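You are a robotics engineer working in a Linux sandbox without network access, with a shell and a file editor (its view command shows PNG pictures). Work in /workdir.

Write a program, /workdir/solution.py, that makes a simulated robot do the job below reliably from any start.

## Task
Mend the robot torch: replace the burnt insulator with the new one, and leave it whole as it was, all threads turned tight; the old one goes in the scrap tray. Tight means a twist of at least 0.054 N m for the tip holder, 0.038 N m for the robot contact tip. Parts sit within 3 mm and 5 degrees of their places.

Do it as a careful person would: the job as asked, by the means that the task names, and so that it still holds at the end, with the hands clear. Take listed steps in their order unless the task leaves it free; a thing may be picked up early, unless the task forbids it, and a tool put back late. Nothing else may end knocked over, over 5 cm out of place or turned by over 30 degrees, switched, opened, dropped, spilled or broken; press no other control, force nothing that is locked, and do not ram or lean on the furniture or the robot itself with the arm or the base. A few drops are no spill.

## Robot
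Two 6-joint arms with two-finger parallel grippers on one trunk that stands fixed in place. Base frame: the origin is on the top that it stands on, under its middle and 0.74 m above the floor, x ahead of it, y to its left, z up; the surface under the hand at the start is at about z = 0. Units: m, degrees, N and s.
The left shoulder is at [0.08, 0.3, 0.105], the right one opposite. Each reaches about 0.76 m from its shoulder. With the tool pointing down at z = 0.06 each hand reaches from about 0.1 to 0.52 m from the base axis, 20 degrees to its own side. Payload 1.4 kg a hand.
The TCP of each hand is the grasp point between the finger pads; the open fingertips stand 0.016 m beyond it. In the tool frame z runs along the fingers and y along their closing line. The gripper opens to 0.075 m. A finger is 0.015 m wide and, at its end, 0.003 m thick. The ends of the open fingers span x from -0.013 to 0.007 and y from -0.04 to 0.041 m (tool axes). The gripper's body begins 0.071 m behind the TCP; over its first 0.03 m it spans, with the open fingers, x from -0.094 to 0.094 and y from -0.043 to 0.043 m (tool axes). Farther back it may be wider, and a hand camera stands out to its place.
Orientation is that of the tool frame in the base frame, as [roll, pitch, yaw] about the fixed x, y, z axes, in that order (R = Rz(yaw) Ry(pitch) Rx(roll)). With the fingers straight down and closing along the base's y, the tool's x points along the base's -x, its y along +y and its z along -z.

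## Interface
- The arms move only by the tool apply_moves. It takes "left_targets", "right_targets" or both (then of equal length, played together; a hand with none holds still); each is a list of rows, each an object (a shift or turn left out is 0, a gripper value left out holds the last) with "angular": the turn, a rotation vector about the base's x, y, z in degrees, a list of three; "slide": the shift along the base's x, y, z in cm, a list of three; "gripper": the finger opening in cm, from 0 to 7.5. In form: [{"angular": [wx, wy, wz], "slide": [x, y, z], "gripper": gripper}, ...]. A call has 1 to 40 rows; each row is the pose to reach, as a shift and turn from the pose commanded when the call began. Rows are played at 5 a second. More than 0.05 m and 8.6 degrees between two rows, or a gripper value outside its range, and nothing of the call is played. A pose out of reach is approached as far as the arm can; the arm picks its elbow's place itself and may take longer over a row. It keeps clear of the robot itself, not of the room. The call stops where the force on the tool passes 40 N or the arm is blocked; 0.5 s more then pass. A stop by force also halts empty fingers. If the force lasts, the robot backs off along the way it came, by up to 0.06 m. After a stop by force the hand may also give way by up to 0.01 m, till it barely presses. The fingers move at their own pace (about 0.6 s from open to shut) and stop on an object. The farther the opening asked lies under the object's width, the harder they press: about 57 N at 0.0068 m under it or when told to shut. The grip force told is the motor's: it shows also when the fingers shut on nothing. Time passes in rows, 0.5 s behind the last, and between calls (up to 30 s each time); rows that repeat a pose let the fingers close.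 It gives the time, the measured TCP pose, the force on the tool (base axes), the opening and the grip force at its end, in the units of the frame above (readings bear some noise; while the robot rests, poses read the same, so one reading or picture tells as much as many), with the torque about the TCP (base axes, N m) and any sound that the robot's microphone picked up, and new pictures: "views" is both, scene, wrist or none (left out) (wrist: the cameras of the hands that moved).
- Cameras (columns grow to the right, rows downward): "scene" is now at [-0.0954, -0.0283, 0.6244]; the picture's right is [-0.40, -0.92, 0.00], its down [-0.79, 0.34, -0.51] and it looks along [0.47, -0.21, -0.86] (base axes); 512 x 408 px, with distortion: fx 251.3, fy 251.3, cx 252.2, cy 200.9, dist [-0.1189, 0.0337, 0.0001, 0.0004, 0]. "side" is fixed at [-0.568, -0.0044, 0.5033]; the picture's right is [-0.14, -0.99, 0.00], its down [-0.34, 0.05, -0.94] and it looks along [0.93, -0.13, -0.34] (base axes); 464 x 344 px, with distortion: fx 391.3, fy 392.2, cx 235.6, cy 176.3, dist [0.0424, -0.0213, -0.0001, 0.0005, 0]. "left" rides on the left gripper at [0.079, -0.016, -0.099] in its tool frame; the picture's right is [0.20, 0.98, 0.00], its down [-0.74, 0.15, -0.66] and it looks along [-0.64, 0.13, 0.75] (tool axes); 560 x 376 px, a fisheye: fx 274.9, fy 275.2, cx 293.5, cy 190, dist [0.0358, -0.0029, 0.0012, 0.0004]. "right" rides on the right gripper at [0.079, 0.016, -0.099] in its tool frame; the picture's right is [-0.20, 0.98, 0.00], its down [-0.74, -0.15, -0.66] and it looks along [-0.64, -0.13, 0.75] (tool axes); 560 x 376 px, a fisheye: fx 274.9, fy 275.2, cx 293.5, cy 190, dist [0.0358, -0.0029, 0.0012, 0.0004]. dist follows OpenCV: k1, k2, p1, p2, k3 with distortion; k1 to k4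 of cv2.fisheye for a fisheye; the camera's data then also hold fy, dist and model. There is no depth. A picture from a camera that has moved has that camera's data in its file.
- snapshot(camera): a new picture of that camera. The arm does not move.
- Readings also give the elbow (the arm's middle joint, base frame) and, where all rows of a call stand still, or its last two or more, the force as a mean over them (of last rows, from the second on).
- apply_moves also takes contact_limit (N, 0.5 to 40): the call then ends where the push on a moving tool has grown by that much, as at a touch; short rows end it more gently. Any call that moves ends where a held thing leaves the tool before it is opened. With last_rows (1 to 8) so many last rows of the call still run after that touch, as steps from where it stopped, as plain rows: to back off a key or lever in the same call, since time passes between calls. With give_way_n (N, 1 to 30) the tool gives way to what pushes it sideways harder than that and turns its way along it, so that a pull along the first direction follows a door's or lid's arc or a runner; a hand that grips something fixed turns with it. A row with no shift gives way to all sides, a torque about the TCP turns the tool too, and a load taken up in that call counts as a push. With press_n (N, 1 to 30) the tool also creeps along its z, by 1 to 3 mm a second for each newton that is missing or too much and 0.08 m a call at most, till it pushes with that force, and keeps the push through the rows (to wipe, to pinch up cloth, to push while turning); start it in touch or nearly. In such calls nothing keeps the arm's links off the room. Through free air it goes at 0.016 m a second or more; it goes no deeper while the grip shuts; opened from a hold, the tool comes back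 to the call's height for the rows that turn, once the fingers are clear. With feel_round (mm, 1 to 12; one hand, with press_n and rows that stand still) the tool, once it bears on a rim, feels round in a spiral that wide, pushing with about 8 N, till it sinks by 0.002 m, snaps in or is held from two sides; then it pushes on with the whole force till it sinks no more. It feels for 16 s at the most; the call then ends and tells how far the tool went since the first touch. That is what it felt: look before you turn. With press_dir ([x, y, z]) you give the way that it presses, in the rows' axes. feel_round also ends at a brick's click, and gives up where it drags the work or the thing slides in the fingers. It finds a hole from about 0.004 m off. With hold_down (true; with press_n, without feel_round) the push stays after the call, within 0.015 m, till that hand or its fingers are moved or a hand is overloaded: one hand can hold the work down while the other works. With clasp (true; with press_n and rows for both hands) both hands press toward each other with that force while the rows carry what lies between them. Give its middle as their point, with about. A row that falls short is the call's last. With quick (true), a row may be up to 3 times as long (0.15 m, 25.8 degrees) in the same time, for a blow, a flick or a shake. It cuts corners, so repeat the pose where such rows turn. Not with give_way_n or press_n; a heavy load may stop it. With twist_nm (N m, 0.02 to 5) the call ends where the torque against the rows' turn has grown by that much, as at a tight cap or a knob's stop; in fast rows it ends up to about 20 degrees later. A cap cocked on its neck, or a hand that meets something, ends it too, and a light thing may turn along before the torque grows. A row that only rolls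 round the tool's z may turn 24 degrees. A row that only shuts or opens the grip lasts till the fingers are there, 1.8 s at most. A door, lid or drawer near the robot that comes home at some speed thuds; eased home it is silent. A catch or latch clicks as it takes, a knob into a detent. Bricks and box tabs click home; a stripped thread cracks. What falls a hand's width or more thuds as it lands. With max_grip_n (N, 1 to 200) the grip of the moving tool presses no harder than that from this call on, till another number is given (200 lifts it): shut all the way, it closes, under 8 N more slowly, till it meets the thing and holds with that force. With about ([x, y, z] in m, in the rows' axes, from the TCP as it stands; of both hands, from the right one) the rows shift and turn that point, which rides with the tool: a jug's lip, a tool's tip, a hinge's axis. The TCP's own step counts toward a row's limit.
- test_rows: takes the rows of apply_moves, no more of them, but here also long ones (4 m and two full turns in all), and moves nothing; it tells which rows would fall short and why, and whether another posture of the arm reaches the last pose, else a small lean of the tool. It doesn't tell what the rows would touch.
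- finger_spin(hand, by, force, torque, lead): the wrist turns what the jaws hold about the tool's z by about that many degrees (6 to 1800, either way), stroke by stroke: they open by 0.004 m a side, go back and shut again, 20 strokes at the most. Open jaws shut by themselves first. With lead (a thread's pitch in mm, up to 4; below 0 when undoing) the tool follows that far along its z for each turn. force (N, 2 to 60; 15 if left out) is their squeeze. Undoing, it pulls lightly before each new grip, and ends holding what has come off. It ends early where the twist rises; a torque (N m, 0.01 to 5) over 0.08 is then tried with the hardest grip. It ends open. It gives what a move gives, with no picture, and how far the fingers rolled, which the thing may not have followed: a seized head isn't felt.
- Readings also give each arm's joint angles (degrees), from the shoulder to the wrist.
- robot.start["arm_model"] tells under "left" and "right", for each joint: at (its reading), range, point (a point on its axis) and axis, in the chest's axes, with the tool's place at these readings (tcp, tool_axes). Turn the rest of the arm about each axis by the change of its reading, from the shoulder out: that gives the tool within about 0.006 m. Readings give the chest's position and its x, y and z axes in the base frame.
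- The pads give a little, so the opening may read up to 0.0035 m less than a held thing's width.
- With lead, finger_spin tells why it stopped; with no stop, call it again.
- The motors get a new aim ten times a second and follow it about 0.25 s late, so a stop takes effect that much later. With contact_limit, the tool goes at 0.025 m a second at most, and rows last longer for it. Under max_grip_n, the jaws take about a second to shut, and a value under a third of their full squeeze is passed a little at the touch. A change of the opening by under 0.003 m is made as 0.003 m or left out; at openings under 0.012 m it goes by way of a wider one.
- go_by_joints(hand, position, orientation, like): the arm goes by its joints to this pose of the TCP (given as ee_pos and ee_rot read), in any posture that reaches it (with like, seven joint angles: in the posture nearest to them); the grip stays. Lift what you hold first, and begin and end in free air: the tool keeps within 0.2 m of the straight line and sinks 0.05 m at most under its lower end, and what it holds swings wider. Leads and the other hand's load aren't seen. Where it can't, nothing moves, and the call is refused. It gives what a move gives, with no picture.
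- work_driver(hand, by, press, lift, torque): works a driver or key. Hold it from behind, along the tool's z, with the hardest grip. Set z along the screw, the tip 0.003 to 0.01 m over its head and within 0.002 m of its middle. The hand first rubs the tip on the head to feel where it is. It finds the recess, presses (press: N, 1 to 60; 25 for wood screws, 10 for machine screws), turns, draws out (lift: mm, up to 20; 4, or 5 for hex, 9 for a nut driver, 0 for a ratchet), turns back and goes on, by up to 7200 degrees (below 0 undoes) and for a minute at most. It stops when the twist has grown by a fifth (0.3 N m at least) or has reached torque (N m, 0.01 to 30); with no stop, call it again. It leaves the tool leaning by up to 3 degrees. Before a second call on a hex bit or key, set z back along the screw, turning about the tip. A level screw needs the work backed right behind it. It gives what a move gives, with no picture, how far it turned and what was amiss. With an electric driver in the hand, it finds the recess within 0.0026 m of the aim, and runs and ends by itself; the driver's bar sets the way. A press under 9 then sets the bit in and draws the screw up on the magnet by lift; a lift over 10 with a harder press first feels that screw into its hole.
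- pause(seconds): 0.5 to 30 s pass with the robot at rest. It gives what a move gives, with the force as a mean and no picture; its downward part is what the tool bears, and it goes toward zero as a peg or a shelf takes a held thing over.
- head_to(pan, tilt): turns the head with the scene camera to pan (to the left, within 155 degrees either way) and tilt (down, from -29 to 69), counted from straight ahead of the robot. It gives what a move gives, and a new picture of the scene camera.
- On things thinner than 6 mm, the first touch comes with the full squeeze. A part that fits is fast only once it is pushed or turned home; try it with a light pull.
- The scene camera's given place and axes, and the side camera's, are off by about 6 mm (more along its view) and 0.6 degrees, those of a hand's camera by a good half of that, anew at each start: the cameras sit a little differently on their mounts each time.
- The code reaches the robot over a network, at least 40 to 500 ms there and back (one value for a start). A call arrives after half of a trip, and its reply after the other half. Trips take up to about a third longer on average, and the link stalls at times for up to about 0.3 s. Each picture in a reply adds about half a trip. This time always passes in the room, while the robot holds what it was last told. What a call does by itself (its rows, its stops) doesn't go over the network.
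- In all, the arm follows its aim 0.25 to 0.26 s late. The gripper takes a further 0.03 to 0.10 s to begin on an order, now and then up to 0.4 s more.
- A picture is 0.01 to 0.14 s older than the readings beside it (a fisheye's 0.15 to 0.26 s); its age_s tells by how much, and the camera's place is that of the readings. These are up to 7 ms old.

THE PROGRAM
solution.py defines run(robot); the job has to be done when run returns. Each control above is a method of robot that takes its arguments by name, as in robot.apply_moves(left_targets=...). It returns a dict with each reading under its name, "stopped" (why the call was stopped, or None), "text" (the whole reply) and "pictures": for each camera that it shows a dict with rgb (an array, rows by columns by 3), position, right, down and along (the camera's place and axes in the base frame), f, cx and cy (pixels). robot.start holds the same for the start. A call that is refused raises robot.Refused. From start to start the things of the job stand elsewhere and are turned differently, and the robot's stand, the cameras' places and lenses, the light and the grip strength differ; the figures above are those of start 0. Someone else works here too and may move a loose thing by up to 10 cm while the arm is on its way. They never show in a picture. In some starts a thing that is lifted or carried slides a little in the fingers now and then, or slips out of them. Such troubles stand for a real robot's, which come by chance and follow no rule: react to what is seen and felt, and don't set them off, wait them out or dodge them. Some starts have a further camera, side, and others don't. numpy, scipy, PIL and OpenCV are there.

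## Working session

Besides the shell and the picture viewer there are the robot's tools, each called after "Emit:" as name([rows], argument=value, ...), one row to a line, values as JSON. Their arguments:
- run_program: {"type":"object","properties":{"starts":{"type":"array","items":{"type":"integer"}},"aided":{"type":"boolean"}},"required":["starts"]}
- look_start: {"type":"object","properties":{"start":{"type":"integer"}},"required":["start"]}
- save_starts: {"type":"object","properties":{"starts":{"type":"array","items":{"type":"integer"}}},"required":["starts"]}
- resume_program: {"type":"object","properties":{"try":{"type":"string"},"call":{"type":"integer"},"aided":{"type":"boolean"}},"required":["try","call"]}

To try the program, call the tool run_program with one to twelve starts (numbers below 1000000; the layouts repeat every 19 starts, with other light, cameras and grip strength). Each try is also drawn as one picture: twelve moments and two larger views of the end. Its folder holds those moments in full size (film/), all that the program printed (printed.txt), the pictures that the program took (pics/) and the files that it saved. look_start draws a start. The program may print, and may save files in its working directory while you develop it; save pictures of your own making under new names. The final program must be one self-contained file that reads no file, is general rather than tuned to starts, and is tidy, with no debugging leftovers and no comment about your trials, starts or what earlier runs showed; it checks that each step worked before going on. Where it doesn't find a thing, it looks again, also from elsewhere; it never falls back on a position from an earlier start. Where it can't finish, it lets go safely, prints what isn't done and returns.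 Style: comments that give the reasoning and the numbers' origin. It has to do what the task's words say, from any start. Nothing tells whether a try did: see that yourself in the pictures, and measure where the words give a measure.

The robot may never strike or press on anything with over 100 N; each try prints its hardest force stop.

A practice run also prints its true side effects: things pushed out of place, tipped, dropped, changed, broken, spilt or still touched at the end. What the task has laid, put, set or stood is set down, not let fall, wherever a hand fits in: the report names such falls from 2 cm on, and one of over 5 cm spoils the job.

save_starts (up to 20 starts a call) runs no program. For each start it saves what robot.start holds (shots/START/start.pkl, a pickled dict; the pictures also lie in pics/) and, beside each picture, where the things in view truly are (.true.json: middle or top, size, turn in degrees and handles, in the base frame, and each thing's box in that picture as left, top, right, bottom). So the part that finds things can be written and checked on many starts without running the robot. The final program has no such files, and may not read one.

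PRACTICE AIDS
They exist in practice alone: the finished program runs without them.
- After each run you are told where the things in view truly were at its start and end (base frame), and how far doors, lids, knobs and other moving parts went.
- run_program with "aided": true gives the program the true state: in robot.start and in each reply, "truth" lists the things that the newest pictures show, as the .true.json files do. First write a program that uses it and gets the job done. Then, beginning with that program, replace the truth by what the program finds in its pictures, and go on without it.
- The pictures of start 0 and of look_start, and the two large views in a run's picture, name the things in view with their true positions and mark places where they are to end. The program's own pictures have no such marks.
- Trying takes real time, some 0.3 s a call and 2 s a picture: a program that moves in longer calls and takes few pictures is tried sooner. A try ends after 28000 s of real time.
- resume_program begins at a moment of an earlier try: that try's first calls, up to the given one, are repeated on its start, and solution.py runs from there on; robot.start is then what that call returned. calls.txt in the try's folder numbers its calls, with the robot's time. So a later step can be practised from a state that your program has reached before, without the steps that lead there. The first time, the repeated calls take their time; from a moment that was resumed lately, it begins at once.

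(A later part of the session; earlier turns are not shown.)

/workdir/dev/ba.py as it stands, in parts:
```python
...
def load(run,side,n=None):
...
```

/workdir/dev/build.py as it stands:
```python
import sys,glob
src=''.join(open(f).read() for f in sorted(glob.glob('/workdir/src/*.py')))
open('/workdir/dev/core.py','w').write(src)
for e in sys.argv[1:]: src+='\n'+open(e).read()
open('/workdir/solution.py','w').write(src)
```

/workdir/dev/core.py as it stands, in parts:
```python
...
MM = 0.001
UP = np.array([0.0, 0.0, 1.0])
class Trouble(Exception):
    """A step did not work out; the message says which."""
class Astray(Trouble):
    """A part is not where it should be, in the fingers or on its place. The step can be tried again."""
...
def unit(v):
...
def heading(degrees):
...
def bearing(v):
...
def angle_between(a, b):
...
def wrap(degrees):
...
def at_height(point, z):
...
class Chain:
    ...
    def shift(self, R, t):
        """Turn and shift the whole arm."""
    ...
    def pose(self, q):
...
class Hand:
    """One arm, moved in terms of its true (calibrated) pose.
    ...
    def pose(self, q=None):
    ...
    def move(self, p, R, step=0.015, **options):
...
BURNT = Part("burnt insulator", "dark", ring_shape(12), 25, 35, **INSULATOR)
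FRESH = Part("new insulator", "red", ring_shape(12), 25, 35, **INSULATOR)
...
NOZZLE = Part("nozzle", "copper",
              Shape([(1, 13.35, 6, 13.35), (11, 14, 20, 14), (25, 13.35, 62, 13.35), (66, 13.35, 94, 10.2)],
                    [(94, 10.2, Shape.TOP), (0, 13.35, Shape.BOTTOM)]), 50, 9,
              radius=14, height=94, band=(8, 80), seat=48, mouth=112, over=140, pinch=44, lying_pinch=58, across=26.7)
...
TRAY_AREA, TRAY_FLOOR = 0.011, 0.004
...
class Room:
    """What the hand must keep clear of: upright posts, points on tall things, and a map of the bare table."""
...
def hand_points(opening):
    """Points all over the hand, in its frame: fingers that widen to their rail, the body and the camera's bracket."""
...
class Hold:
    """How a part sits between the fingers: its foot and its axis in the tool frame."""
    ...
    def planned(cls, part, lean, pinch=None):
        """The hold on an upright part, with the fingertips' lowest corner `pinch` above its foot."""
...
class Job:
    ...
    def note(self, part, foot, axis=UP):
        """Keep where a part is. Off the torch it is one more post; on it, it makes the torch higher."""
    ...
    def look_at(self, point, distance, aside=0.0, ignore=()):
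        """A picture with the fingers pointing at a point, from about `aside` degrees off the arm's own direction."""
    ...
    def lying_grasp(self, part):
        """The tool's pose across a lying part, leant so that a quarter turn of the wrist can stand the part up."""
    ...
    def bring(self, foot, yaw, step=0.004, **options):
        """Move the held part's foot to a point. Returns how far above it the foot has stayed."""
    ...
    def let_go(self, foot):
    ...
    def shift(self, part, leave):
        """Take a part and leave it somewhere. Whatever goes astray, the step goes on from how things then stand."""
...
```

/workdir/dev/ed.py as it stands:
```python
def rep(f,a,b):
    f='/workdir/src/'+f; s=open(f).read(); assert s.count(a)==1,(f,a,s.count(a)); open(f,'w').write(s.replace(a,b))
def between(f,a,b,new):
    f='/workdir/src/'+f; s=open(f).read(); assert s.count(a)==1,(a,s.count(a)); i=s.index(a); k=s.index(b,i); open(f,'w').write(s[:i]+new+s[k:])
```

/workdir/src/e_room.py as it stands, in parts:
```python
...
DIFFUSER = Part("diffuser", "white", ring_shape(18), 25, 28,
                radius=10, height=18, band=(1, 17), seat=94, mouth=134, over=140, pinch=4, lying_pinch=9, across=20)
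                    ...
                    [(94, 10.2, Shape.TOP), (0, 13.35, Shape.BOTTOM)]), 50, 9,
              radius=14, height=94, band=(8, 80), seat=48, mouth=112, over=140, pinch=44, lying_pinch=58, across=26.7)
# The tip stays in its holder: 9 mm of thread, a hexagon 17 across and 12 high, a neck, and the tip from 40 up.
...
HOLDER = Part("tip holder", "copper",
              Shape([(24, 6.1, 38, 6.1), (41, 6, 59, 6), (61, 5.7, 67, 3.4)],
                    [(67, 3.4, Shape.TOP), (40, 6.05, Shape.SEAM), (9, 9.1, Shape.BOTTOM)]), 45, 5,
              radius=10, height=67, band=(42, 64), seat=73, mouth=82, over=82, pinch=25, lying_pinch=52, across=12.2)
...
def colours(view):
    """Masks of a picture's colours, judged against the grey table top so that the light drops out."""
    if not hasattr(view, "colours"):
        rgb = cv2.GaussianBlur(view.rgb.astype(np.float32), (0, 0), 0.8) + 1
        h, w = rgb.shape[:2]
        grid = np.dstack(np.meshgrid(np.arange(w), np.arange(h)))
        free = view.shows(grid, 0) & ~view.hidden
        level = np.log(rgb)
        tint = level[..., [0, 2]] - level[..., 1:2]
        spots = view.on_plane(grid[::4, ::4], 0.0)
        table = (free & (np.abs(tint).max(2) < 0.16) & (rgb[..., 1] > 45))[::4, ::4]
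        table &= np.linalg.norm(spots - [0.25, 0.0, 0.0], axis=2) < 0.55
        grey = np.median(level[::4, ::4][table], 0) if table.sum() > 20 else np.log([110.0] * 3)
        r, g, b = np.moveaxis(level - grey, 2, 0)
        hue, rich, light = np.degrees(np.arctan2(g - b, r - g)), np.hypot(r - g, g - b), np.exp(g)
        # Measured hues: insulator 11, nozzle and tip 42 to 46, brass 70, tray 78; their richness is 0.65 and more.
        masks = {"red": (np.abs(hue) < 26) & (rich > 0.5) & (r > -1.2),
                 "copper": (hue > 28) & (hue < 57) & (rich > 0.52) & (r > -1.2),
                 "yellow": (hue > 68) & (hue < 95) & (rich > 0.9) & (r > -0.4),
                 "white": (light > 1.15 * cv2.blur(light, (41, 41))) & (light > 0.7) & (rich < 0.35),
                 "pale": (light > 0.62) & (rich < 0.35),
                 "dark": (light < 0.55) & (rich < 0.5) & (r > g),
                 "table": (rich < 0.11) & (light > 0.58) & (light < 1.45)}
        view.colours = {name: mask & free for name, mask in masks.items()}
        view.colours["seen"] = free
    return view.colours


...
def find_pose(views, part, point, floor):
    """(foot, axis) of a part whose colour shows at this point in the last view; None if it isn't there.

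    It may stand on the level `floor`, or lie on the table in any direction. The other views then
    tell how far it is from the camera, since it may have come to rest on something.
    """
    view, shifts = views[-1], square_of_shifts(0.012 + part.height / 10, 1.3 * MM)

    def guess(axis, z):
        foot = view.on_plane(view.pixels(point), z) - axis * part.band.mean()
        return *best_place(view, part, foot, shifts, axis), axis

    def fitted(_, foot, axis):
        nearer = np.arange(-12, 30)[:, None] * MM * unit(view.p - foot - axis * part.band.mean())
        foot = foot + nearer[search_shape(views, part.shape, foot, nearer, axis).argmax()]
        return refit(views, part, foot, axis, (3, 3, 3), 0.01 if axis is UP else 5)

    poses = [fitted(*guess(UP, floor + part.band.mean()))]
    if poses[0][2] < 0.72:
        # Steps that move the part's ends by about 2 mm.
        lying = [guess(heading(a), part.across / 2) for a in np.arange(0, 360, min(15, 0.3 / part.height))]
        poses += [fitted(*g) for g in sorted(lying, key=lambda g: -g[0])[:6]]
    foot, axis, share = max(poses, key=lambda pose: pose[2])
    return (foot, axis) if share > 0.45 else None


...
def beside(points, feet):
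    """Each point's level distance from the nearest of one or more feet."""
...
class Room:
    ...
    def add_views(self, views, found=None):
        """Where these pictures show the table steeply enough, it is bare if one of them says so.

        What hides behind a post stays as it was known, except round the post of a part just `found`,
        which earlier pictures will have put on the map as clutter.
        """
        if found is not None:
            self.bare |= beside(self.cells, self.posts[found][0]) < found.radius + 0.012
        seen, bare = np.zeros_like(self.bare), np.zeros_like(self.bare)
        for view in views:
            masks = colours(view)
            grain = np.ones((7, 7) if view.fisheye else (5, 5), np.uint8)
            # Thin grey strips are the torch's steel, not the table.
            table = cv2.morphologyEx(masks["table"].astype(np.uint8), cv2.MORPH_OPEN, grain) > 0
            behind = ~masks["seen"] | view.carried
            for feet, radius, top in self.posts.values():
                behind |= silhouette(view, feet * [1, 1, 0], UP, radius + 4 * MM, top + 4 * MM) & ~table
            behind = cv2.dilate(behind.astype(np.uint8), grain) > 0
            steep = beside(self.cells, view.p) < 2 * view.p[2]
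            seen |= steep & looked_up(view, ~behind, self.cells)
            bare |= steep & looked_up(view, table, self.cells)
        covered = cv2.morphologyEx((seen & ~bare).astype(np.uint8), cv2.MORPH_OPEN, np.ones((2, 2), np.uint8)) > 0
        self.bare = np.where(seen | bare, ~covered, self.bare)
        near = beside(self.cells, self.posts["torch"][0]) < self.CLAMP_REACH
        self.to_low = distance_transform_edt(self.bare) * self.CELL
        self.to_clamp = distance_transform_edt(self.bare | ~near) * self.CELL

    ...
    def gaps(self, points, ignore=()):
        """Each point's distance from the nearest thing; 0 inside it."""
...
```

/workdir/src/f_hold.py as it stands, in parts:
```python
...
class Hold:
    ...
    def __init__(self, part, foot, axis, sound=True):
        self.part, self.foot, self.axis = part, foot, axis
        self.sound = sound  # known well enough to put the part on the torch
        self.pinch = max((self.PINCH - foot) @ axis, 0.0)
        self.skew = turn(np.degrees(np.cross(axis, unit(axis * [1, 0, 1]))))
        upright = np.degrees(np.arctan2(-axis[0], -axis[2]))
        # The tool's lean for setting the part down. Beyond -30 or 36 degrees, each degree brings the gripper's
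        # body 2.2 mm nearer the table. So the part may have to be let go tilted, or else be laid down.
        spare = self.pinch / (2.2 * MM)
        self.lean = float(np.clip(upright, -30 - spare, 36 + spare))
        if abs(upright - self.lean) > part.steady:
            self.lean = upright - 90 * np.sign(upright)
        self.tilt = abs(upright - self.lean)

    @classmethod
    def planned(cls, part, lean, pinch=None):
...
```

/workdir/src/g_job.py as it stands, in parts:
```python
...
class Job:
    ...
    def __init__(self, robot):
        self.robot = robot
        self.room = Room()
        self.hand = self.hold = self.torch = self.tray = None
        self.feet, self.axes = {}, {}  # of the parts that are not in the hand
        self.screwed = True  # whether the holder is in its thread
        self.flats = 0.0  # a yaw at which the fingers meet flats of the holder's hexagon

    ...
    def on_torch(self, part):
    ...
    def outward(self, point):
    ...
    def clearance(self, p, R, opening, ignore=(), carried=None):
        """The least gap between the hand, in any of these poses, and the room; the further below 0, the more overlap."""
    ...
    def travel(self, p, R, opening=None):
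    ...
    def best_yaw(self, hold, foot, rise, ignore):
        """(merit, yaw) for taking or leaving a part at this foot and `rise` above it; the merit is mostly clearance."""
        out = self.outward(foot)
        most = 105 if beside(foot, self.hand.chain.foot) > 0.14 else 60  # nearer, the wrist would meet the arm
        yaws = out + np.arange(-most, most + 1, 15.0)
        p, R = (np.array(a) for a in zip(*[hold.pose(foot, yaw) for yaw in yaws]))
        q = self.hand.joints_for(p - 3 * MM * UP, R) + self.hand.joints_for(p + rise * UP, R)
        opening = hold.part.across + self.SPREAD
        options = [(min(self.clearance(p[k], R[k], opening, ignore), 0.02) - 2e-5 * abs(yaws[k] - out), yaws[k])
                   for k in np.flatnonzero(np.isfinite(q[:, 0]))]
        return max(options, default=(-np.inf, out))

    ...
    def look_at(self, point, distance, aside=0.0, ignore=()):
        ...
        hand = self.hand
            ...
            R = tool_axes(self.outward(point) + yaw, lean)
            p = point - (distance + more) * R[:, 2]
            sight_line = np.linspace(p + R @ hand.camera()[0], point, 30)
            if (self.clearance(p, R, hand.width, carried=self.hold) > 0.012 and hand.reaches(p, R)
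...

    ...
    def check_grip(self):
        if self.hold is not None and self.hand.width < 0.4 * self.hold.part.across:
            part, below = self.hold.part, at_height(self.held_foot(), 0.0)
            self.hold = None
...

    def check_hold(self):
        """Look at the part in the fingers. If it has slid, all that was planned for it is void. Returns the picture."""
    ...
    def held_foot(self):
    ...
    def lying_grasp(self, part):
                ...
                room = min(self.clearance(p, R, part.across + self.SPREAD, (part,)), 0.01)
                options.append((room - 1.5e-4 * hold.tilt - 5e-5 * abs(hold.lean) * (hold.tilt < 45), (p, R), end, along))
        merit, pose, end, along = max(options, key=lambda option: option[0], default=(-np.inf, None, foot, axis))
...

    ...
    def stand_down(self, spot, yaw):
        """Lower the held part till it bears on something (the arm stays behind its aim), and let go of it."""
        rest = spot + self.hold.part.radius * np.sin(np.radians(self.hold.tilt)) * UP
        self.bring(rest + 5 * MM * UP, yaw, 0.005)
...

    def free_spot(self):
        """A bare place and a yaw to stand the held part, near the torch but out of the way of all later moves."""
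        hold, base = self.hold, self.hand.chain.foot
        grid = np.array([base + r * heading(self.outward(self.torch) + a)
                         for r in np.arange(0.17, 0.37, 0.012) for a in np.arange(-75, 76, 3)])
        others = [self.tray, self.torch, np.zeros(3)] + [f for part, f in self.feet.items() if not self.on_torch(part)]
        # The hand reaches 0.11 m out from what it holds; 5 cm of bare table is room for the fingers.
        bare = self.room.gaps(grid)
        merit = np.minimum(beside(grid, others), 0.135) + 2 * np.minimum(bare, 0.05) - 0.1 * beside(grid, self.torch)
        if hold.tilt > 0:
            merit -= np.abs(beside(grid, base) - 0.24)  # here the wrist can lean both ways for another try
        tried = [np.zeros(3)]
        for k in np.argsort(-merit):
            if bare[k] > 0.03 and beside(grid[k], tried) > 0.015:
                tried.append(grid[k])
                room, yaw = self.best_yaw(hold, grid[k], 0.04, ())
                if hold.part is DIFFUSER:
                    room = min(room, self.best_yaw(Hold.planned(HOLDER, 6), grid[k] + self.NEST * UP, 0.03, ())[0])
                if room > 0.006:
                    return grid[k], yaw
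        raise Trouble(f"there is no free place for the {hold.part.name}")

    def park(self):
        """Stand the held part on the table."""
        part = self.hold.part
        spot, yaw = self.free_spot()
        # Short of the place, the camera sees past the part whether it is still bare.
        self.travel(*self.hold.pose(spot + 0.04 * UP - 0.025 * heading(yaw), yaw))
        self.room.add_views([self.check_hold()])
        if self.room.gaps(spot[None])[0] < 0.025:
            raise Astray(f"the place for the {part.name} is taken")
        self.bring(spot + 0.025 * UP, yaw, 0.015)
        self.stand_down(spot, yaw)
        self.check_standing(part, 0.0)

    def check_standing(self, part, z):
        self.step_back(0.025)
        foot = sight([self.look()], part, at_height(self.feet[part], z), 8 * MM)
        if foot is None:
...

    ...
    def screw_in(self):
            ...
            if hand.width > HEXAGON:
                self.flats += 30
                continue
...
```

```bash
cd /workdir; python3 - <<'E'
exec(open('dev/ed.py').read())
rep('g_job.py',"""        if self.hold is not None and self.hand.width < 0.4 * self.hold.part.across:
""","""        told = "left the tool" in (self.hand.reply["stopped"] or "")
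        if self.hold is not None and (told or self.hand.width < 0.4 * self.hold.part.across):
""")
rep('g_job.py',"""            p = point - (distance + more) * R[:, 2]
""","""            # A part in the fingers would hide what they point at, so they then point past it.
            p = point - (distance + more) * R[:, 2] - 0.03 * (self.hold is not None) * R[:, 0]
""")
rep('g_job.py',"self.flats += 30","self.flats += 20")
rep('e_room.py',"pinch=44, lying_pinch=58","pinch=35, lying_pinch=58")
rep('e_room.py',"return (foot, axis) if share > 0.45 else None","return (foot, axis) if share > 0.58 else None")
rep('e_room.py',"""                 "table": (rich""","""                 "shade": (light < 0.58) & (rich < 0.3),
                 "table": (rich""")
rep('e_room.py',"""            behind = cv2.dilate(behind.astype(np.uint8), grain) > 0
""","""            # Shadows can't be told from dark things, so they leave the map as it is.
            behind = cv2.dilate((behind | masks["shade"]).astype(np.uint8), grain) > 0
""")
between('g_job.py',"    def free_spot","    def check_standing",'''    def free_spot(self):
        """A bare place and a yaw to stand the held part, near the torch but out of the way of all later moves."""
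        hold, base = self.hold, self.hand.chain.foot
        grid = np.array([base + r * heading(self.outward(self.torch) + a)
                         for r in np.arange(0.17, 0.4, 0.012) for a in np.arange(-75, 76, 3)])
        others = [self.tray, self.torch, np.zeros(3)] + [f for part, f in self.feet.items() if not self.on_torch(part)]
        # The hand reaches 0.11 m out from what it holds; 5 cm of bare table is room for the fingers.
        bare = self.room.gaps(grid)
        merit = np.minimum(beside(grid, others), 0.135) + 2 * np.minimum(bare, 0.05) - 0.1 * beside(grid, self.torch)
        if hold.tilt > 45:
            merit -= np.abs(beside(grid, base) - 0.27)  # here the wrist can lean both ways for another try
        if not hold.sound:
            merit -= 0.5 * beside(grid, self.held_foot())  # a doubtful hold is not carried far
        tried = [np.zeros(3)] + self.shunned
        for k in np.argsort(-merit):
            if bare[k] > 0.03 and beside(grid[k], tried) > 0.015:
                tried.append(grid[k])
                room, yaw = self.best_yaw(hold, grid[k], 0.04, ())
                if hold.part is DIFFUSER:
                    room = min(room, self.best_yaw(Hold.planned(HOLDER, 6), grid[k] + self.NEST * UP, 0.03, ())[0])
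                if room > 0.008:
                    return grid[k], yaw
        raise Trouble(f"there is no free place for the {hold.part.name}")

    def park(self):
        """Stand the held part on the table."""
        part = self.hold.part
        spot, yaw = self.free_spot()
        self.shunned.append(spot)  # unless the part gets there
        self.travel(*self.hold.pose(spot + 0.04 * UP, yaw))
        self.room.add_views([self.check_hold()])
        if self.room.gaps(spot[None])[0] < 0.022:
            raise Astray(f"the place for the {part.name} is taken")
        self.shunned.pop()
        self.stand_down(spot, yaw)
        self.check_standing(part, 0.0)

''')
rep('g_job.py',"""        self.screwed = True  # whether""","""        self.shunned = []  # places on the table that a part could not be brought to
        self.screwed = True  # whether""")
E
python3 dev/build.py dev/x.py; python3 -c "import solution"
```

```text
(no output)
```

```bash
cd /workdir; cat > dev/mock.py <<'E'
# offline kinematic mock: finds planning dead ends for parts lying at random places
import sys,glob,collections,io,contextlib
exec(open('/workdir/dev/core.py').read())
import pickle,time,traceback
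np.set_printoptions(precision=3,suppress=True,linewidth=190)
PARTS={p.name:p for p in (NOZZLE,DIFFUSER,HOLDER,BURNT,FRESH)}
def unpickle(path):
    class U(pickle.Unpickler):
        def persistent_load(s,k): return None if k=='R' else PARTS[k[1:]] if k[0]=='P' else globals()[k[1:]]
    return U(open(path,'rb')).load()
W={}; S={}
def follow(h,path,free=True,opening=None,**o):
    j=S['job']
    if opening is not None: h.width=opening
    if len(path)>1:
        p,R=h.pose(np.array(path)); ig=('torch','base','plate',S['part'],DIFFUSER)
        pts=hand_points(h.width); P=p[:,None]+pts@R.transpose(0,2,1)
        S['low']=min(S['low'],P[:,pts[:,2]<-0.02,2].min())
    h.q=np.array(path[-1]); S['rows']+=len(path)
Hand.follow=follow
def grip(h,opening,force=None): h.width=opening if opening>0 else S['target'].across-0.001
Hand.grip=grip
Hand.settle=lambda h,p,R,*a,**k: h.move(p,R)
Job.look=lambda j: 'view'
Job.scene=lambda j,pan=None: 'view'
Room.add_views=lambda r,views,found=None: None
Hold.as_seen=lambda h,v: h
def inspect(j,part,point,floor):
    j.note(part,at_height(point,floor))
    for aside in (-30,30):
        if j.look_at(at_height(point,floor+part.height),0.045,aside,(part,)) is None: S['ev'].append('nolook'); return None
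    j.note(part,*W[part]); return ['view']
Job.inspect=inspect
Job.leads=lambda j,view,part,near: [W[part][0]+W[part][1]*part.band.mean()]
_reach=Job.reach_for
def reach(j,part,views=(),to_carry=True): S['target']=part; _reach(j,part,(),to_carry)
Job.reach_for=reach
_close=Job.close_on
def close(j,part):
    _close(j,part); h=j.hold; S['ev'].append(f"{part.name[:3]}:{h.lean:.0f}/{h.tilt:.0f}@{beside(j.held_foot(),j.hand.chain.foot):.2f}")
Job.close_on=close
_let=Job.let_go
def let(j,foot):
    h=j.hold; ax=j.hand.pose()[1]@h.axis; _let(j,foot)
    if angle_between(ax,UP)<=h.part.steady+1: W[h.part]=(foot,UP)
    else: W[h.part]=(at_height(foot,h.part.across/2),unit(ax*[1,1,0]))
Job.let_go=let
def stand_down(j,spot,yaw):
    rest=spot+j.hold.part.radius*np.sin(np.radians(j.hold.tilt))*UP
    j.bring(rest+5*MM*UP,yaw); j.bring(rest-2*MM*UP,yaw); j.bring(rest,yaw); j.let_go(at_height(j.held_foot(),spot[2] if j.hold.tilt<45 else rest[2]))
Job.stand_down=stand_down
def insert(j,axis,mouth,rest,yaw):
    j.bring(at_height(axis,mouth+3*MM),yaw); j.bring(at_height(axis,rest-3*MM),yaw); j.bring(at_height(axis,rest),yaw); j.let_go(j.held_foot())
Job.insert=insert
sight=lambda views,part,foot,half: W[part][0] if W[part][1][2]>.95 else None
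in_tray=lambda v,p: beside(p,S['job'].tray)<0.03
def find_tray(j): j.look_at(at_height(j.tray,0.01),0.12); return at_height(j.tray,TRAY_FLOOR)
Job.find_tray=find_tray
Job.height_on_torch=lambda j,part,view: W[part][0][2] if beside(W[part][0],j.torch)<0.005 else None
Job.push_nozzle=lambda j: None
def scenario(ck,k,rng,spread=0.07):
    n,st=unpickle(ck); j=Job(None); j.__dict__.update(st); j.hand.reply={'stopped':None}; j.screwed=False
    part,leave={1:(NOZZLE,j.put_aside),2:(DIFFUSER,j.put_aside),3:(HOLDER,j.put_aside),4:(BURNT,j.scrap),5:(FRESH,j.put_on),6:(HOLDER,j.put_on),8:(DIFFUSER,j.put_on),9:(NOZZLE,j.put_on)}[k]
    W.clear(); W.update({p:(f,j.axes[p]) for p,f in j.feet.items()}); S.update(job=j,part=part,ev=[],low=1,rows=0)
    a=j.torch; b=j.tray if k==4 else j.feet[part] if k>4 else j.torch+0.14*heading(j.outward(j.torch)+rng.choice([-100,100]))
    j.note(part,None)
    for _ in range(1000):
        mid=at_height(a+(b-a)*rng.random()+rng.normal(size=3)*spread,0)
        axis=UP if part.height<0.02 and rng.random()<0.4 else heading(rng.random()*360)
        foot=mid if axis is UP else mid-axis*part.height/2+part.across/2*UP
        if j.room.gaps(np.linspace(foot,foot+axis*part.height,5)*[1,1,0]).min()>part.radius*0.8 and beside(mid,j.torch)>0.031: break
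    W[part]=(foot,axis); j.note(part,mid)
    j.hand.width=0.0
    desc=f"{ck.split('/')[1][4:]} {part.name} r={beside(mid,j.hand.chain.foot):.2f} gap={j.room.gaps(mid[None],(part,))[0]*1000:.0f} dir={'up' if axis is UP else round(wrap(bearing(axis)-j.outward(mid)))}"
    out=io.StringIO()
    try:
        with contextlib.redirect_stdout(out): j.shift(part,leave)
        res='ok'
    except Trouble as e: res=str(e)
    except Exception as e: res='CRASH '+traceback.format_exc()[-400:]
    msgs=collections.Counter(l[14:] for l in out.getvalue().splitlines() if 'not standing' not in l)
    return res,desc,S['ev'],dict(msgs),S['low']
if __name__=='__main__':
    ks=[int(a) for a in sys.argv[1].split(',')]; N=int(sys.argv[2]); seed0=int(sys.argv[3]) if len(sys.argv)>3 else 0
    for k in ks:
        cks=sorted(glob.glob(f'runs/023_*/{k}.ck')); c=collections.Counter(); picks=[]; t=time.time()
        for i in range(seed0,seed0+N):
            res,desc,ev,msgs,low=scenario(cks[i%len(cks)],k,np.random.default_rng(i*10+k))
            c[res[:40]]+=1
            if res=='ok': picks.append(sum(':' in e for e in ev))
            if res!='ok' or len(ev)>4 or low<0.004 or N<4: print(' ',i,res,'|',desc,ev[:6],msgs,'low %.0f'%(low*1000))
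        print(k,dict(c),'picks',collections.Counter(picks),'%.0fs'%(time.time()-t))
E
(python3 dev/mock.py 9,4 30 > /tmp/m1.txt 2>&1 &  python3 dev/mock.py 6,5 30 > /tmp/m2.txt 2>&1; wait); cut -c1-250 /tmp/m1.txt /tmp/m2.txt
```

```text
  2 the nozzle was not found | start13 nozzle r=0.10 gap=33 dir=-117 ['nolook', 'nolook'] {} low 180
  5 the nozzle kept going astray | start3307 nozzle r=0.44 gap=128 dir=45 ['noz:0/90@0.40', 'noz:-15/90@0.28', 'noz:-15/90@0.28', 'noz:-15/90@0.28', 'noz:-15/90@0.28', 'noz:-15/90@0.28'] {} low 39
  11 there is no free place for the nozzle | start17 nozzle r=0.25 gap=39 dir=-23 ['noz:40/90@0.20'] {} low 12
  13 the nozzle kept going astray | start3307 nozzle r=0.20 gap=58 dir=-16 ['noz:0/90@0.15', 'noz:-15/90@0.27', 'noz:-15/90@0.27', 'noz:-15/90@0.27', 'noz:-15/90@0.27', 'noz:-15/90@0.27'] {} low 39
  22 ok | start7013 nozzle r=0.26 gap=46 dir=-20 ['noz:35/90@0.22', 'noz:25/90@0.27', 'noz:5/90@0.25', 'noz:55/0@0.27', 'noz:10/0@0.27'] {} low 13
  23 there is no free place for the nozzle | start8888 nozzle r=0.13 gap=58 dir=-158 ['noz:-40/90@0.17'] {} low 3
  28 the nozzle kept going astray | start23456 nozzle r=0.28 gap=75 dir=-100 ['noz:15/90@0.30', 'noz:-15/90@0.28', 'noz:-15/90@0.28', 'noz:-15/90@0.28', 'noz:-15/90@0.28', 'noz:-15/90@0.28'] {} low 39
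9 {'ok': 24, 'the nozzle was not found': 1, 'the nozzle kept going astray': 3, 'there is no free place for the nozzle': 2} picks Counter({2: 19, 3: 2, 4: 2, 5: 1}) 39s
4 {'ok': 30} picks Counter({1: 23, 2: 5, 3: 2}) 18s
  4 the tip holder kept going astray | start23456 tip holder r=0.40 gap=41 dir=-15 ['tip:15/90@0.36', 'tip:-15/90@0.27', 'tip:-15/90@0.27', 'tip:-15/90@0.27', 'tip:-15/90@0.27', 'tip:-15/90@0.27'] {} low 33
  6 the tip holder kept going astray | start4512 tip holder r=0.28 gap=39 dir=-41 ['tip:-10/90@0.25', 'tip:-20/90@0.27', 'tip:-20/90@0.27', 'tip:-20/90@0.27', 'tip:-20/90@0.27', 'tip:-20/90@0.27'] {} low 28
  8 the tip holder kept going astray | start8888 tip holder r=0.39 gap=80 dir=-98 ['tip:-0/90@0.39', 'tip:-20/90@0.27', 'tip:-20/90@0.27', 'tip:-20/90@0.27', 'tip:-20/90@0.27', 'tip:-20/90@0.27'] {} low 28
  9 the tip holder kept going astray | start0 tip holder r=0.16 gap=86 dir=48 ['tip:-20/90@0.14', 'tip:-20/90@0.27', 'tip:-20/90@0.27', 'tip:-20/90@0.27', 'tip:-20/90@0.27', 'tip:-20/90@0.27'] {} low 28
  10 the tip holder kept going astray | start12 tip holder r=0.40 gap=58 dir=37 ['tip:-5/90@0.37', 'tip:-20/90@0.27', 'tip:-20/90@0.27', 'tip:-20/90@0.27', 'tip:-20/90@0.27', 'tip:-20/90@0.27'] {} low 28
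  11 there is no free place for the tip holder | start13 tip holder r=0.32 gap=35 dir=128 ['tip:-30/90@0.35'] {} low 17
  14 the tip holder kept going astray | start3307 tip holder r=0.42 gap=76 dir=-33 ['tip:0/90@0.39', 'tip:-15/90@0.28', 'tip:-15/90@0.28', 'tip:-15/90@0.28', 'tip:-15/90@0.28', 'tip:-15/90@0.28'] {} low 33
  15 there is no free place for the tip holder | start4512 tip holder r=0.25 gap=35 dir=87 ['tip:-30/90@0.25'] {} low 17
  17 the tip holder kept going astray | start8888 tip holder r=0.31 gap=46 dir=-104 ['tip:-20/90@0.32', 'tip:-20/90@0.27', 'tip:-20/90@0.27', 'tip:-20/90@0.27', 'tip:-20/90@0.27', 'tip:-20/90@0.27'] {} low 28
  19 the tip holder kept going astray | start12 tip holder r=0.39 gap=54 dir=-50 ['tip:-5/90@0.37', 'tip:-20/90@0.27', 'tip:-20/90@0.27', 'tip:-20/90@0.27', 'tip:-20/90@0.27', 'tip:-20/90@0.27'] {} low 28
  20 there is no free place for the tip holder | start13 tip holder r=0.41 gap=52 dir=-87 ['tip:-25/90@0.41', 'tip:-30/90@0.27'] {} low 17
  21 the tip holder kept going astray | start17 tip holder r=0.22 gap=55 dir=18 ['tip:35/90@0.19', 'tip:-15/90@0.27', 'tip:-15/90@0.27', 'tip:-15/90@0.27', 'tip:-15/90@0.27', 'tip:-15/90@0.27'] {} low 17
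  23 the tip holder kept going astray | start3307 tip holder r=0.43 gap=88 dir=70 ['tip:-15/90@0.42', 'tip:-15/90@0.28', 'tip:-15/90@0.28', 'tip:-15/90@0.28', 'tip:-15/90@0.28', 'tip:-15/90@0.28'] {} low 33
  25 ok | start7013 tip holder r=0.41 gap=88 dir=-11 ['tip:15/90@0.38', 'tip:-10/90@0.22', 'tip:-20/90@0.23', 'tip:60/0@0.22', 'tip:6/0@0.22'] {} low 11
  26 the tip holder kept going astray | start8888 tip holder r=0.20 gap=52 dir=83 ['tip:-15/90@0.20', 'tip:-20/90@0.27', 'tip:-20/90@0.27', 'tip:-20/90@0.27', 'tip:-20/90@0.27', 'tip:-20/90@0.27'] {} low 28
  27 the tip holder kept going astray | start0 tip holder r=0.18 gap=23 dir=-38 ['tip:-5/90@0.16', 'tip:-20/90@0.27', 'tip:-20/90@0.27', 'tip:-20/90@0.27', 'tip:-20/90@0.27', 'tip:-20/90@0.27'] {} low 28
6 {'ok': 15, 'the tip holder kept going astray': 12, 'there is no free place for the tip holde': 3} picks Counter({2: 11, 3: 2, 4: 1, 5: 1}) 117s
5 {'ok': 30} picks Counter({1: 15, 2: 14, 3: 1}) 25s
```

```bash
cd /workdir; python3 - <<'E'
exec(open('dev/ed.py').read())
rep('f_hold.py',"""        self.tilt = abs(upright - self.lean)
""","""        self.tilt = abs(upright - self.lean)
        self.lift = part.radius * np.sin(np.radians(self.tilt)) * UP  # of the foot's middle, when the part touches down
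""")
rep('g_job.py',"""        options = [(min(self.clearance(p[k], R[k], opening, ignore), 0.02) - 2e-5 * abs(yaws[k] - out), yaws[k])
                   for k in np.flatnonzero(np.isfinite(q[:, 0]))]
""","""        # A part that has to be laid down should point away from the base: from there the wrist can stand it up.
        liking = 0.006 * (hold.tilt > 45) * (R @ hold.axis @ heading(out) - 1) - 2e-5 * np.abs(yaws - out)
        options = [(min(self.clearance(p[k], R[k], opening, ignore), 0.02) + liking[k], yaws[k])
                   for k in np.flatnonzero(np.isfinite(q[:, 0]))]
""")
rep('g_job.py',"5e-5 * abs(hold.lean) * (hold.tilt < 45)","5e-5 * abs(hold.lean)")
rep('g_job.py',"room, yaw = self.best_yaw(hold, grid[k], 0.04, ())","room, yaw = self.best_yaw(hold, grid[k] + hold.lift, 0.04, ())")
rep('g_job.py',"rest = spot + self.hold.part.radius * np.sin(np.radians(self.hold.tilt)) * UP","rest = spot + self.hold.lift")
rep('g_job.py',"self.travel(*self.hold.pose(spot + 0.04 * UP, yaw))","self.travel(*self.hold.pose(spot + self.hold.lift + 0.035 * UP, yaw))")
E
python3 dev/build.py dev/x.py
(python3 dev/mock.py 9 60 > /tmp/m1.txt 2>&1 &  python3 dev/mock.py 6 60 > /tmp/m2.txt 2>&1; wait); cut -c1-250 /tmp/m1.txt /tmp/m2.txt
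```

```text
  2 the nozzle was not found | start13 nozzle r=0.10 gap=33 dir=-117 ['nolook', 'nolook'] {} low 180
  4 the nozzle kept going astray | start23456 nozzle r=0.24 gap=93 dir=47 ['noz:15/90@0.21', 'noz:0/90@0.27', 'noz:0/90@0.27', 'noz:0/90@0.27', 'noz:0/90@0.27', 'noz:0/90@0.27'] {} low 50
  5 the nozzle kept going astray | start3307 nozzle r=0.44 gap=128 dir=45 ['noz:0/90@0.40', 'noz:0/90@0.28', 'noz:0/90@0.28', 'noz:0/90@0.28', 'noz:0/90@0.28', 'noz:0/90@0.28'] {} low 53
  11 the nozzle kept going astray | start17 nozzle r=0.25 gap=39 dir=-23 ['noz:40/90@0.20', 'noz:0/90@0.27', 'noz:0/90@0.27', 'noz:0/90@0.27', 'noz:0/90@0.27', 'noz:0/90@0.27'] {} low 11
  13 the nozzle kept going astray | start3307 nozzle r=0.20 gap=58 dir=-16 ['noz:0/90@0.15', 'noz:0/90@0.27', 'noz:0/90@0.27', 'noz:0/90@0.27', 'noz:0/90@0.27', 'noz:0/90@0.27'] {} low 54
  20 the nozzle kept going astray | start23456 nozzle r=0.24 gap=65 dir=47 ['noz:30/90@0.21', 'noz:0/90@0.27', 'noz:0/90@0.27', 'noz:0/90@0.27', 'noz:0/90@0.27', 'noz:0/90@0.27'] {} low 32
  22 ok | start7013 nozzle r=0.26 gap=46 dir=-20 ['noz:35/90@0.22', 'noz:25/90@0.27', 'noz:10/90@0.27', 'noz:55/0@0.27', 'noz:10/0@0.27'] {} low 13
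  23 there is no free place for the nozzle | start8888 nozzle r=0.13 gap=58 dir=-158 ['noz:-35/90@0.17'] {} low 13
  28 the nozzle kept going astray | start23456 nozzle r=0.28 gap=75 dir=-100 ['noz:15/90@0.30', 'noz:0/90@0.28', 'noz:0/90@0.28', 'noz:0/90@0.28', 'noz:0/90@0.28', 'noz:0/90@0.28'] {} low 50
  32 ok | start0 nozzle r=0.21 gap=43 dir=97 ['noz:50/0@0.22', 'noz:10/0@0.18'] {} low 3
  34 the nozzle was not found | start13 nozzle r=0.09 gap=24 dir=-67 ['nolook', 'nolook'] {} low 180
  35 there is no free place for the nozzle | start17 nozzle r=0.27 gap=27 dir=46 ['noz:-35/90@0.24'] {} low 13
  51 the nozzle kept going astray | start17 nozzle r=0.24 gap=39 dir=3 ['noz:40/90@0.19', 'noz:0/90@0.27', 'noz:0/90@0.27', 'noz:0/90@0.27', 'noz:0/90@0.27', 'noz:0/90@0.27'] {} low 11
  52 there is no free place for the nozzle | start23456 nozzle r=0.31 gap=60 dir=-56 ['noz:-40/90@0.29'] {} low 3
9 {'ok': 48, 'the nozzle was not found': 2, 'the nozzle kept going astray': 7, 'there is no free place for the nozzle': 3} picks Counter({2: 39, 3: 8, 5: 1}) 70s
  0 the tip holder kept going astray | start0 tip holder r=0.31 gap=26 dir=-88 ['tip:10/90@0.31', 'tip:0/90@0.27', 'tip:0/90@0.27', 'tip:0/90@0.27', 'tip:0/90@0.27', 'tip:0/90@0.27'] {} low 46
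  4 the tip holder kept going astray | start23456 tip holder r=0.40 gap=41 dir=-15 ['tip:15/90@0.36', 'tip:0/90@0.27', 'tip:0/90@0.27', 'tip:0/90@0.27', 'tip:0/90@0.27', 'tip:0/90@0.27'] {} low 45
  6 the tip holder kept going astray | start4512 tip holder r=0.28 gap=39 dir=-41 ['tip:0/90@0.25', 'tip:0/90@0.27', 'tip:0/90@0.27', 'tip:0/90@0.27', 'tip:0/90@0.27', 'tip:0/90@0.27'] {} low 48
  8 the tip holder kept going astray | start8888 tip holder r=0.39 gap=80 dir=-98 ['tip:-0/90@0.39', 'tip:-0/90@0.27', 'tip:-0/90@0.27', 'tip:-0/90@0.27', 'tip:-0/90@0.27', 'tip:-0/90@0.27'] {} low 48
  9 the tip holder kept going astray | start0 tip holder r=0.16 gap=86 dir=48 ['tip:-0/90@0.14', 'tip:0/90@0.27', 'tip:0/90@0.27', 'tip:0/90@0.27', 'tip:0/90@0.27', 'tip:0/90@0.27'] {} low 48
  10 the tip holder kept going astray | start12 tip holder r=0.40 gap=58 dir=37 ['tip:0/90@0.37', 'tip:0/90@0.27', 'tip:0/90@0.27', 'tip:0/90@0.27', 'tip:0/90@0.27', 'tip:0/90@0.27'] {} low 48
  11 the tip holder kept going astray | start13 tip holder r=0.32 gap=35 dir=128 ['tip:-30/90@0.35', 'tip:-15/90@0.25', 'tip:-10/90@0.27', 'tip:-10/90@0.27', 'tip:-10/90@0.27', 'tip:-10/90@0.27'] {} low 17
  14 the tip holder kept going astray | start3307 tip holder r=0.42 gap=76 dir=-33 ['tip:0/90@0.39', 'tip:0/90@0.28', 'tip:0/90@0.28', 'tip:0/90@0.28', 'tip:0/90@0.28', 'tip:0/90@0.28'] {} low 48
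  15 the tip holder kept going astray | start4512 tip holder r=0.25 gap=35 dir=87 ['tip:-15/90@0.25', 'tip:0/90@0.27', 'tip:0/90@0.27', 'tip:0/90@0.27', 'tip:0/90@0.27', 'tip:0/90@0.27'] {} low 33
  16 the tip holder kept going astray | start7013 tip holder r=0.31 gap=31 dir=-19 ['tip:-10/90@0.27', 'tip:-10/90@0.28', 'tip:-10/90@0.28', 'tip:-10/90@0.28', 'tip:-10/90@0.28', 'tip:-10/90@0.28'] {} low 38
  18 the tip holder kept going astray | start0 tip holder r=0.23 gap=43 dir=180 ['tip:20/90@0.26', 'tip:-0/90@0.27', 'tip:0/90@0.27', 'tip:0/90@0.27', 'tip:0/90@0.27', 'tip:0/90@0.27'] {} low 43
  19 the tip holder kept going astray | start12 tip holder r=0.39 gap=54 dir=-50 ['tip:0/90@0.37', 'tip:0/90@0.27', 'tip:0/90@0.27', 'tip:0/90@0.27', 'tip:0/90@0.27', 'tip:0/90@0.27'] {} low 48
  20 the tip holder kept going astray | start13 tip holder r=0.41 gap=52 dir=-87 ['tip:-25/90@0.41', 'tip:-10/90@0.27', 'tip:-10/90@0.27', 'tip:-10/90@0.27', 'tip:-10/90@0.27', 'tip:-10/90@0.27'] {} low 23
  21 the tip holder kept going astray | start17 tip holder r=0.22 gap=55 dir=18 ['tip:25/90@0.19', 'tip:0/90@0.27', 'tip:0/90@0.27', 'tip:0/90@0.27', 'tip:0/90@0.27', 'tip:0/90@0.27'] {} low 37
  23 the tip holder kept going astray | start3307 tip holder r=0.43 gap=88 dir=70 ['tip:0/90@0.42', 'tip:0/90@0.28', 'tip:0/90@0.28', 'tip:0/90@0.28', 'tip:0/90@0.28', 'tip:0/90@0.28'] {} low 48
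  25 the tip holder kept going astray | start7013 tip holder r=0.41 gap=88 dir=-11 ['tip:15/90@0.38', 'tip:-10/90@0.22', 'tip:-10/90@0.22', 'tip:-10/90@0.22', 'tip:-10/90@0.22', 'tip:-10/90@0.22'] {} low 38
  26 the tip holder kept going astray | start8888 tip holder r=0.20 gap=52 dir=83 ['tip:-10/90@0.20', 'tip:-0/90@0.27', 'tip:-0/90@0.27', 'tip:-0/90@0.27', 'tip:-0/90@0.27', 'tip:-0/90@0.27'] {} low 38
  27 the tip holder kept going astray | start0 tip holder r=0.18 gap=23 dir=-38 ['tip:-5/90@0.16', 'tip:0/90@0.27', 'tip:0/90@0.27', 'tip:0/90@0.27', 'tip:0/90@0.27', 'tip:0/90@0.27'] {} low 43
  30 the tip holder kept going astray | start17 tip holder r=0.25 gap=36 dir=-22 ['tip:35/90@0.21', 'tip:0/90@0.27', 'tip:0/90@0.27', 'tip:0/90@0.27', 'tip:0/90@0.27', 'tip:0/90@0.27'] {} low 17
  31 the tip holder kept going astray | start23456 tip holder r=0.40 gap=112 dir=69 ['tip:0/90@0.39', 'tip:0/90@0.27', 'tip:0/90@0.27', 'tip:0/90@0.27', 'tip:0/90@0.27', 'tip:0/90@0.27'] {} low 48
  33 the tip holder kept going astray | start4512 tip holder r=0.24 gap=33 dir=141 ['tip:10/90@0.27', 'tip:0/90@0.27', 'tip:0/90@0.27', 'tip:0/90@0.27', 'tip:0/90@0.27', 'tip:0/90@0.27'] {} low 46
  35 the tip holder kept going astray | start8888 tip holder r=0.19 gap=45 dir=-28 ['tip:20/90@0.17', 'tip:-0/90@0.27', 'tip:-0/90@0.27', 'tip:-0/90@0.27', 'tip:-0/90@0.27', 'tip:-0/90@0.27'] {} low 43
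  36 the tip holder kept going astray | start0 tip holder r=0.19 gap=58 dir=68 ['tip:20/90@0.18', 'tip:0/90@0.27', 'tip:0/90@0.27', 'tip:0/90@0.27', 'tip:0/90@0.27', 'tip:0/90@0.27'] {} low 43
  37 the tip holder kept going astray | start12 tip holder r=0.28 gap=67 dir=1 ['tip:0/90@0.25', 'tip:0/90@0.27', 'tip:0/90@0.27', 'tip:0/90@0.27', 'tip:0/90@0.27', 'tip:0/90@0.27'] {} low 48
  40 the tip holder kept going astray | start23456 tip holder r=0.22 gap=69 dir=-12 ['tip:15/90@0.18', 'tip:0/90@0.27', 'tip:0/90@0.27', 'tip:0/90@0.27', 'tip:0/90@0.27', 'tip:0/90@0.27'] {} low 45
  44 the tip holder kept going astray | start8888 tip holder r=0.22 gap=34 dir=-29 ['tip:40/90@0.19', 'tip:-0/90@0.27', 'tip:-0/90@0.27', 'tip:-0/90@0.27', 'tip:-0/90@0.27', 'tip:-0/90@0.27'] {} low 7
  45 the tip holder kept going astray | start0 tip holder r=0.17 gap=67 dir=-82 ['tip:-0/90@0.17', 'tip:0/90@0.27', 'tip:0/90@0.27', 'tip:0/90@0.27', 'tip:0/90@0.27', 'tip:0/90@0.27'] {} low 48
  48 the tip holder kept going astray | start17 tip holder r=0.21 gap=36 dir=56 ['tip:5/90@0.19', 'tip:0/90@0.27', 'tip:0/90@0.27', 'tip:0/90@0.27', 'tip:0/90@0.27', 'tip:0/90@0.27'] {} low 47
  50 the tip holder kept going astray | start3307 tip holder r=0.38 gap=48 dir=-124 ['tip:-0/90@0.40', 'tip:0/90@0.28', 'tip:0/90@0.28', 'tip:0/90@0.28', 'tip:0/90@0.28', 'tip:0/90@0.28'] {} low 48
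  51 the tip holder kept going astray | start4512 tip holder r=0.27 gap=39 dir=-62 ['tip:-0/90@0.26', 'tip:0/90@0.27', 'tip:0/90@0.27', 'tip:0/90@0.27', 'tip:0/90@0.27', 'tip:0/90@0.27'] {} low 48
  52 the tip holder kept going astray | start7013 tip holder r=0.24 gap=48 dir=80 ['tip:10/90@0.23', 'tip:-0/90@0.22', 'tip:0/90@0.28', 'tip:0/90@0.28', 'tip:0/90@0.28', 'tip:0/90@0.28'] {} low 46
  53 the tip holder kept going astray | start8888 tip holder r=0.20 gap=72 dir=34 ['tip:0/90@0.17', 'tip:-0/90@0.27', 'tip:-0/90@0.27', 'tip:-0/90@0.27', 'tip:-0/90@0.27', 'tip:-0/90@0.27'] {} low 48
  54 the tip holder kept going astray | start0 tip holder r=0.20 gap=40 dir=-84 ['tip:-0/90@0.20', 'tip:0/90@0.27', 'tip:0/90@0.27', 'tip:0/90@0.27', 'tip:0/90@0.27', 'tip:0/90@0.27'] {} low 48
  55 the tip holder kept going astray | start12 tip holder r=0.37 gap=39 dir=0 ['tip:0/90@0.34', 'tip:0/90@0.27', 'tip:0/90@0.27', 'tip:0/90@0.27', 'tip:0/90@0.27', 'tip:0/90@0.27'] {} low 48
  56 the tip holder kept going astray | start13 tip holder r=0.33 gap=42 dir=135 ['tip:-15/90@0.36', 'tip:-10/90@0.27', 'tip:-10/90@0.27', 'tip:-10/90@0.27', 'tip:-10/90@0.27', 'tip:-10/90@0.27'] {} low 33
  58 the tip holder kept going astray | start23456 tip holder r=0.21 gap=101 dir=-148 [] {'there is no clear way for the hand.': 14} low 91
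  59 the tip holder kept going astray | start3307 tip holder r=0.22 gap=56 dir=-47 ['tip:15/90@0.20', 'tip:0/90@0.28', 'tip:0/90@0.28', 'tip:0/90@0.28', 'tip:0/90@0.28', 'tip:0/90@0.28'] {} low 45
6 {'the tip holder kept going astray': 37, 'ok': 23} picks Counter({2: 16, 3: 6, 4: 1}) 273s
```

```bash
cd /workdir; cat > dev/t37.py <<'E'
__name__='x'; exec(open('/workdir/dev/mock.py').read())
n,st=unpickle('runs/023_start0/9.ck'); j=Job(None); j.__dict__.update(st); j.room.gaps=lambda P,ignore=(): np.maximum(beside(P,j.hand.chain.foot)-0.055,0)
for part in (NOZZLE,HOLDER,FRESH):
  print(part.name,'dir:',' '.join('%8d'%d for d in range(0,181,20)))
  for r in (0.14,0.18,0.22,0.26,0.30,0.34,0.4):
    row=[]
    for d in range(0,181,20):
        mid=j.hand.chain.foot+r*heading(0); axis=heading(d); j.note(part,mid-axis*part.lying_pinch+part.across/2*UP,axis)
        m,pose=j.lying_grasp(part)
        if pose is None: row.append('    -   '); continue
        p,R=pose; h=Hold(part,R.T@(j.feet[part]-p),R.T@j.axes[part]); row.append('%3.0f/%2.0f/%1.0f'%(h.lean,h.tilt,min(9,max(0,j.clearance(p,R,.04)*1000))))
    print('       %.2f'%r,' '.join(row))
E
python3 dev/t37.py
```

```text
nozzle dir:        0       20       40       60       80      100      120      140      160      180
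       0.14  55/ 0/9  55/ 0/9  55/ 0/9  55/ 0/9  55/ 0/9 -50/ 0/9 -50/ 0/9 -25/90/9 -20/90/9 -15/90/9
       0.18  55/ 0/9  55/ 0/9  55/ 0/9  55/ 0/9  55/ 0/9 -50/ 0/9 -50/ 0/9 -55/ 0/9   0/90/9   0/90/9
       0.22  55/ 0/9  55/ 0/9  55/ 0/9  55/ 0/9  55/ 0/9 -50/ 0/9 -50/ 0/9 -50/ 0/9 -56/ 9/1 -56/ 9/9
       0.26  62/ 3/9  60/ 0/9  55/ 0/9  55/ 0/9  55/ 0/9 -50/ 0/9 -50/ 0/9 -50/ 0/9 -50/ 0/9 -50/ 0/9
       0.30  62/ 8/9  62/ 8/9  62/ 3/9  55/ 0/9  55/ 0/9 -50/ 0/9 -50/ 0/9 -50/ 0/9 -50/ 0/9 -50/ 0/9
       0.34   0/90/9   0/90/9  62/ 8/9  60/ 0/9 -50/ 0/9 -50/ 0/9 -50/ 0/9 -50/ 0/9 -50/ 0/9 -50/ 0/9
       0.40   0/90/9   0/90/9   0/90/9   0/90/9 -50/ 0/9 -50/ 0/9 -50/ 0/9 -50/ 0/9 -50/ 0/9 -50/ 0/9
tip holder dir:        0       20       40       60       80      100      120      140      160      180
       0.14  60/ 0/9  60/ 0/9  60/ 0/9  60/ 0/9  60/ 0/9 -54/ 1/9 -54/ 1/9 -25/90/9 -20/90/9 -15/90/9
       0.18  60/ 0/9  60/ 0/9  60/ 0/9  60/ 0/9  60/ 0/9 -54/ 1/9 -54/ 1/9 -54/ 1/9   0/90/9   0/90/9
       0.22  60/ 0/9  60/ 0/9  60/ 0/9  60/ 0/9  60/ 0/9 -54/ 1/9 -54/ 1/9 -54/ 1/9   0/90/9   0/90/9
       0.26  60/ 0/9  60/ 0/9  60/ 0/9  60/ 0/9 -54/ 1/9 -54/ 1/9 -54/ 1/9 -54/ 1/9 -54/ 1/9 -54/ 1/9
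       0.30   0/90/9   0/90/9  60/ 0/9  60/ 0/9 -54/ 1/9 -54/ 1/9 -54/ 1/9 -54/ 1/9 -54/ 1/9 -54/ 1/9
       0.34   0/90/9   0/90/9   0/90/9  60/ 0/9 -54/ 1/9 -54/ 1/9 -54/ 1/9 -54/ 1/9 -54/ 1/9 -54/ 1/9
       0.40   0/90/9   0/90/9   0/90/9   0/90/9 -54/ 1/9 -54/ 1/9 -54/ 1/9 -54/ 1/9 -54/ 1/9 -54/ 1/9
new insulator dir:        0       20       40       60       80      100      120      140      160      180
       0.14  39/16/9  39/16/9  39/16/9  39/16/9  39/16/9  39/16/9  39/16/9  39/16/9  39/16/9  39/16/9
       0.18  39/16/9  39/16/9  39/16/9  39/16/9  39/16/9  39/16/9  39/16/9  39/16/9  39/16/9  39/16/9
       0.22  39/16/9  39/16/9  39/16/9  39/16/9  39/16/9  39/16/9  39/16/9  39/16/9  39/16/9  39/16/9
       0.26 -33/22/9 -33/22/9  39/16/9  39/16/9  39/16/9  39/16/9  39/16/9  39/16/9 -33/22/9 -33/22/9
       0.30 -33/22/9 -33/22/9  39/16/9  39/16/9  39/16/9  39/16/9  39/16/9 -33/22/9 -33/22/9 -33/22/9
       0.34 -33/22/9 -33/22/9 -33/22/9  39/16/9  39/16/9  39/16/9  39/16/9 -33/22/9 -33/22/9 -33/22/9
       0.40 -33/22/9 -33/22/9 -33/22/9  39/16/9  39/16/9  39/16/9  39/16/9 -33/22/9 -33/22/9 -33/22/9
```

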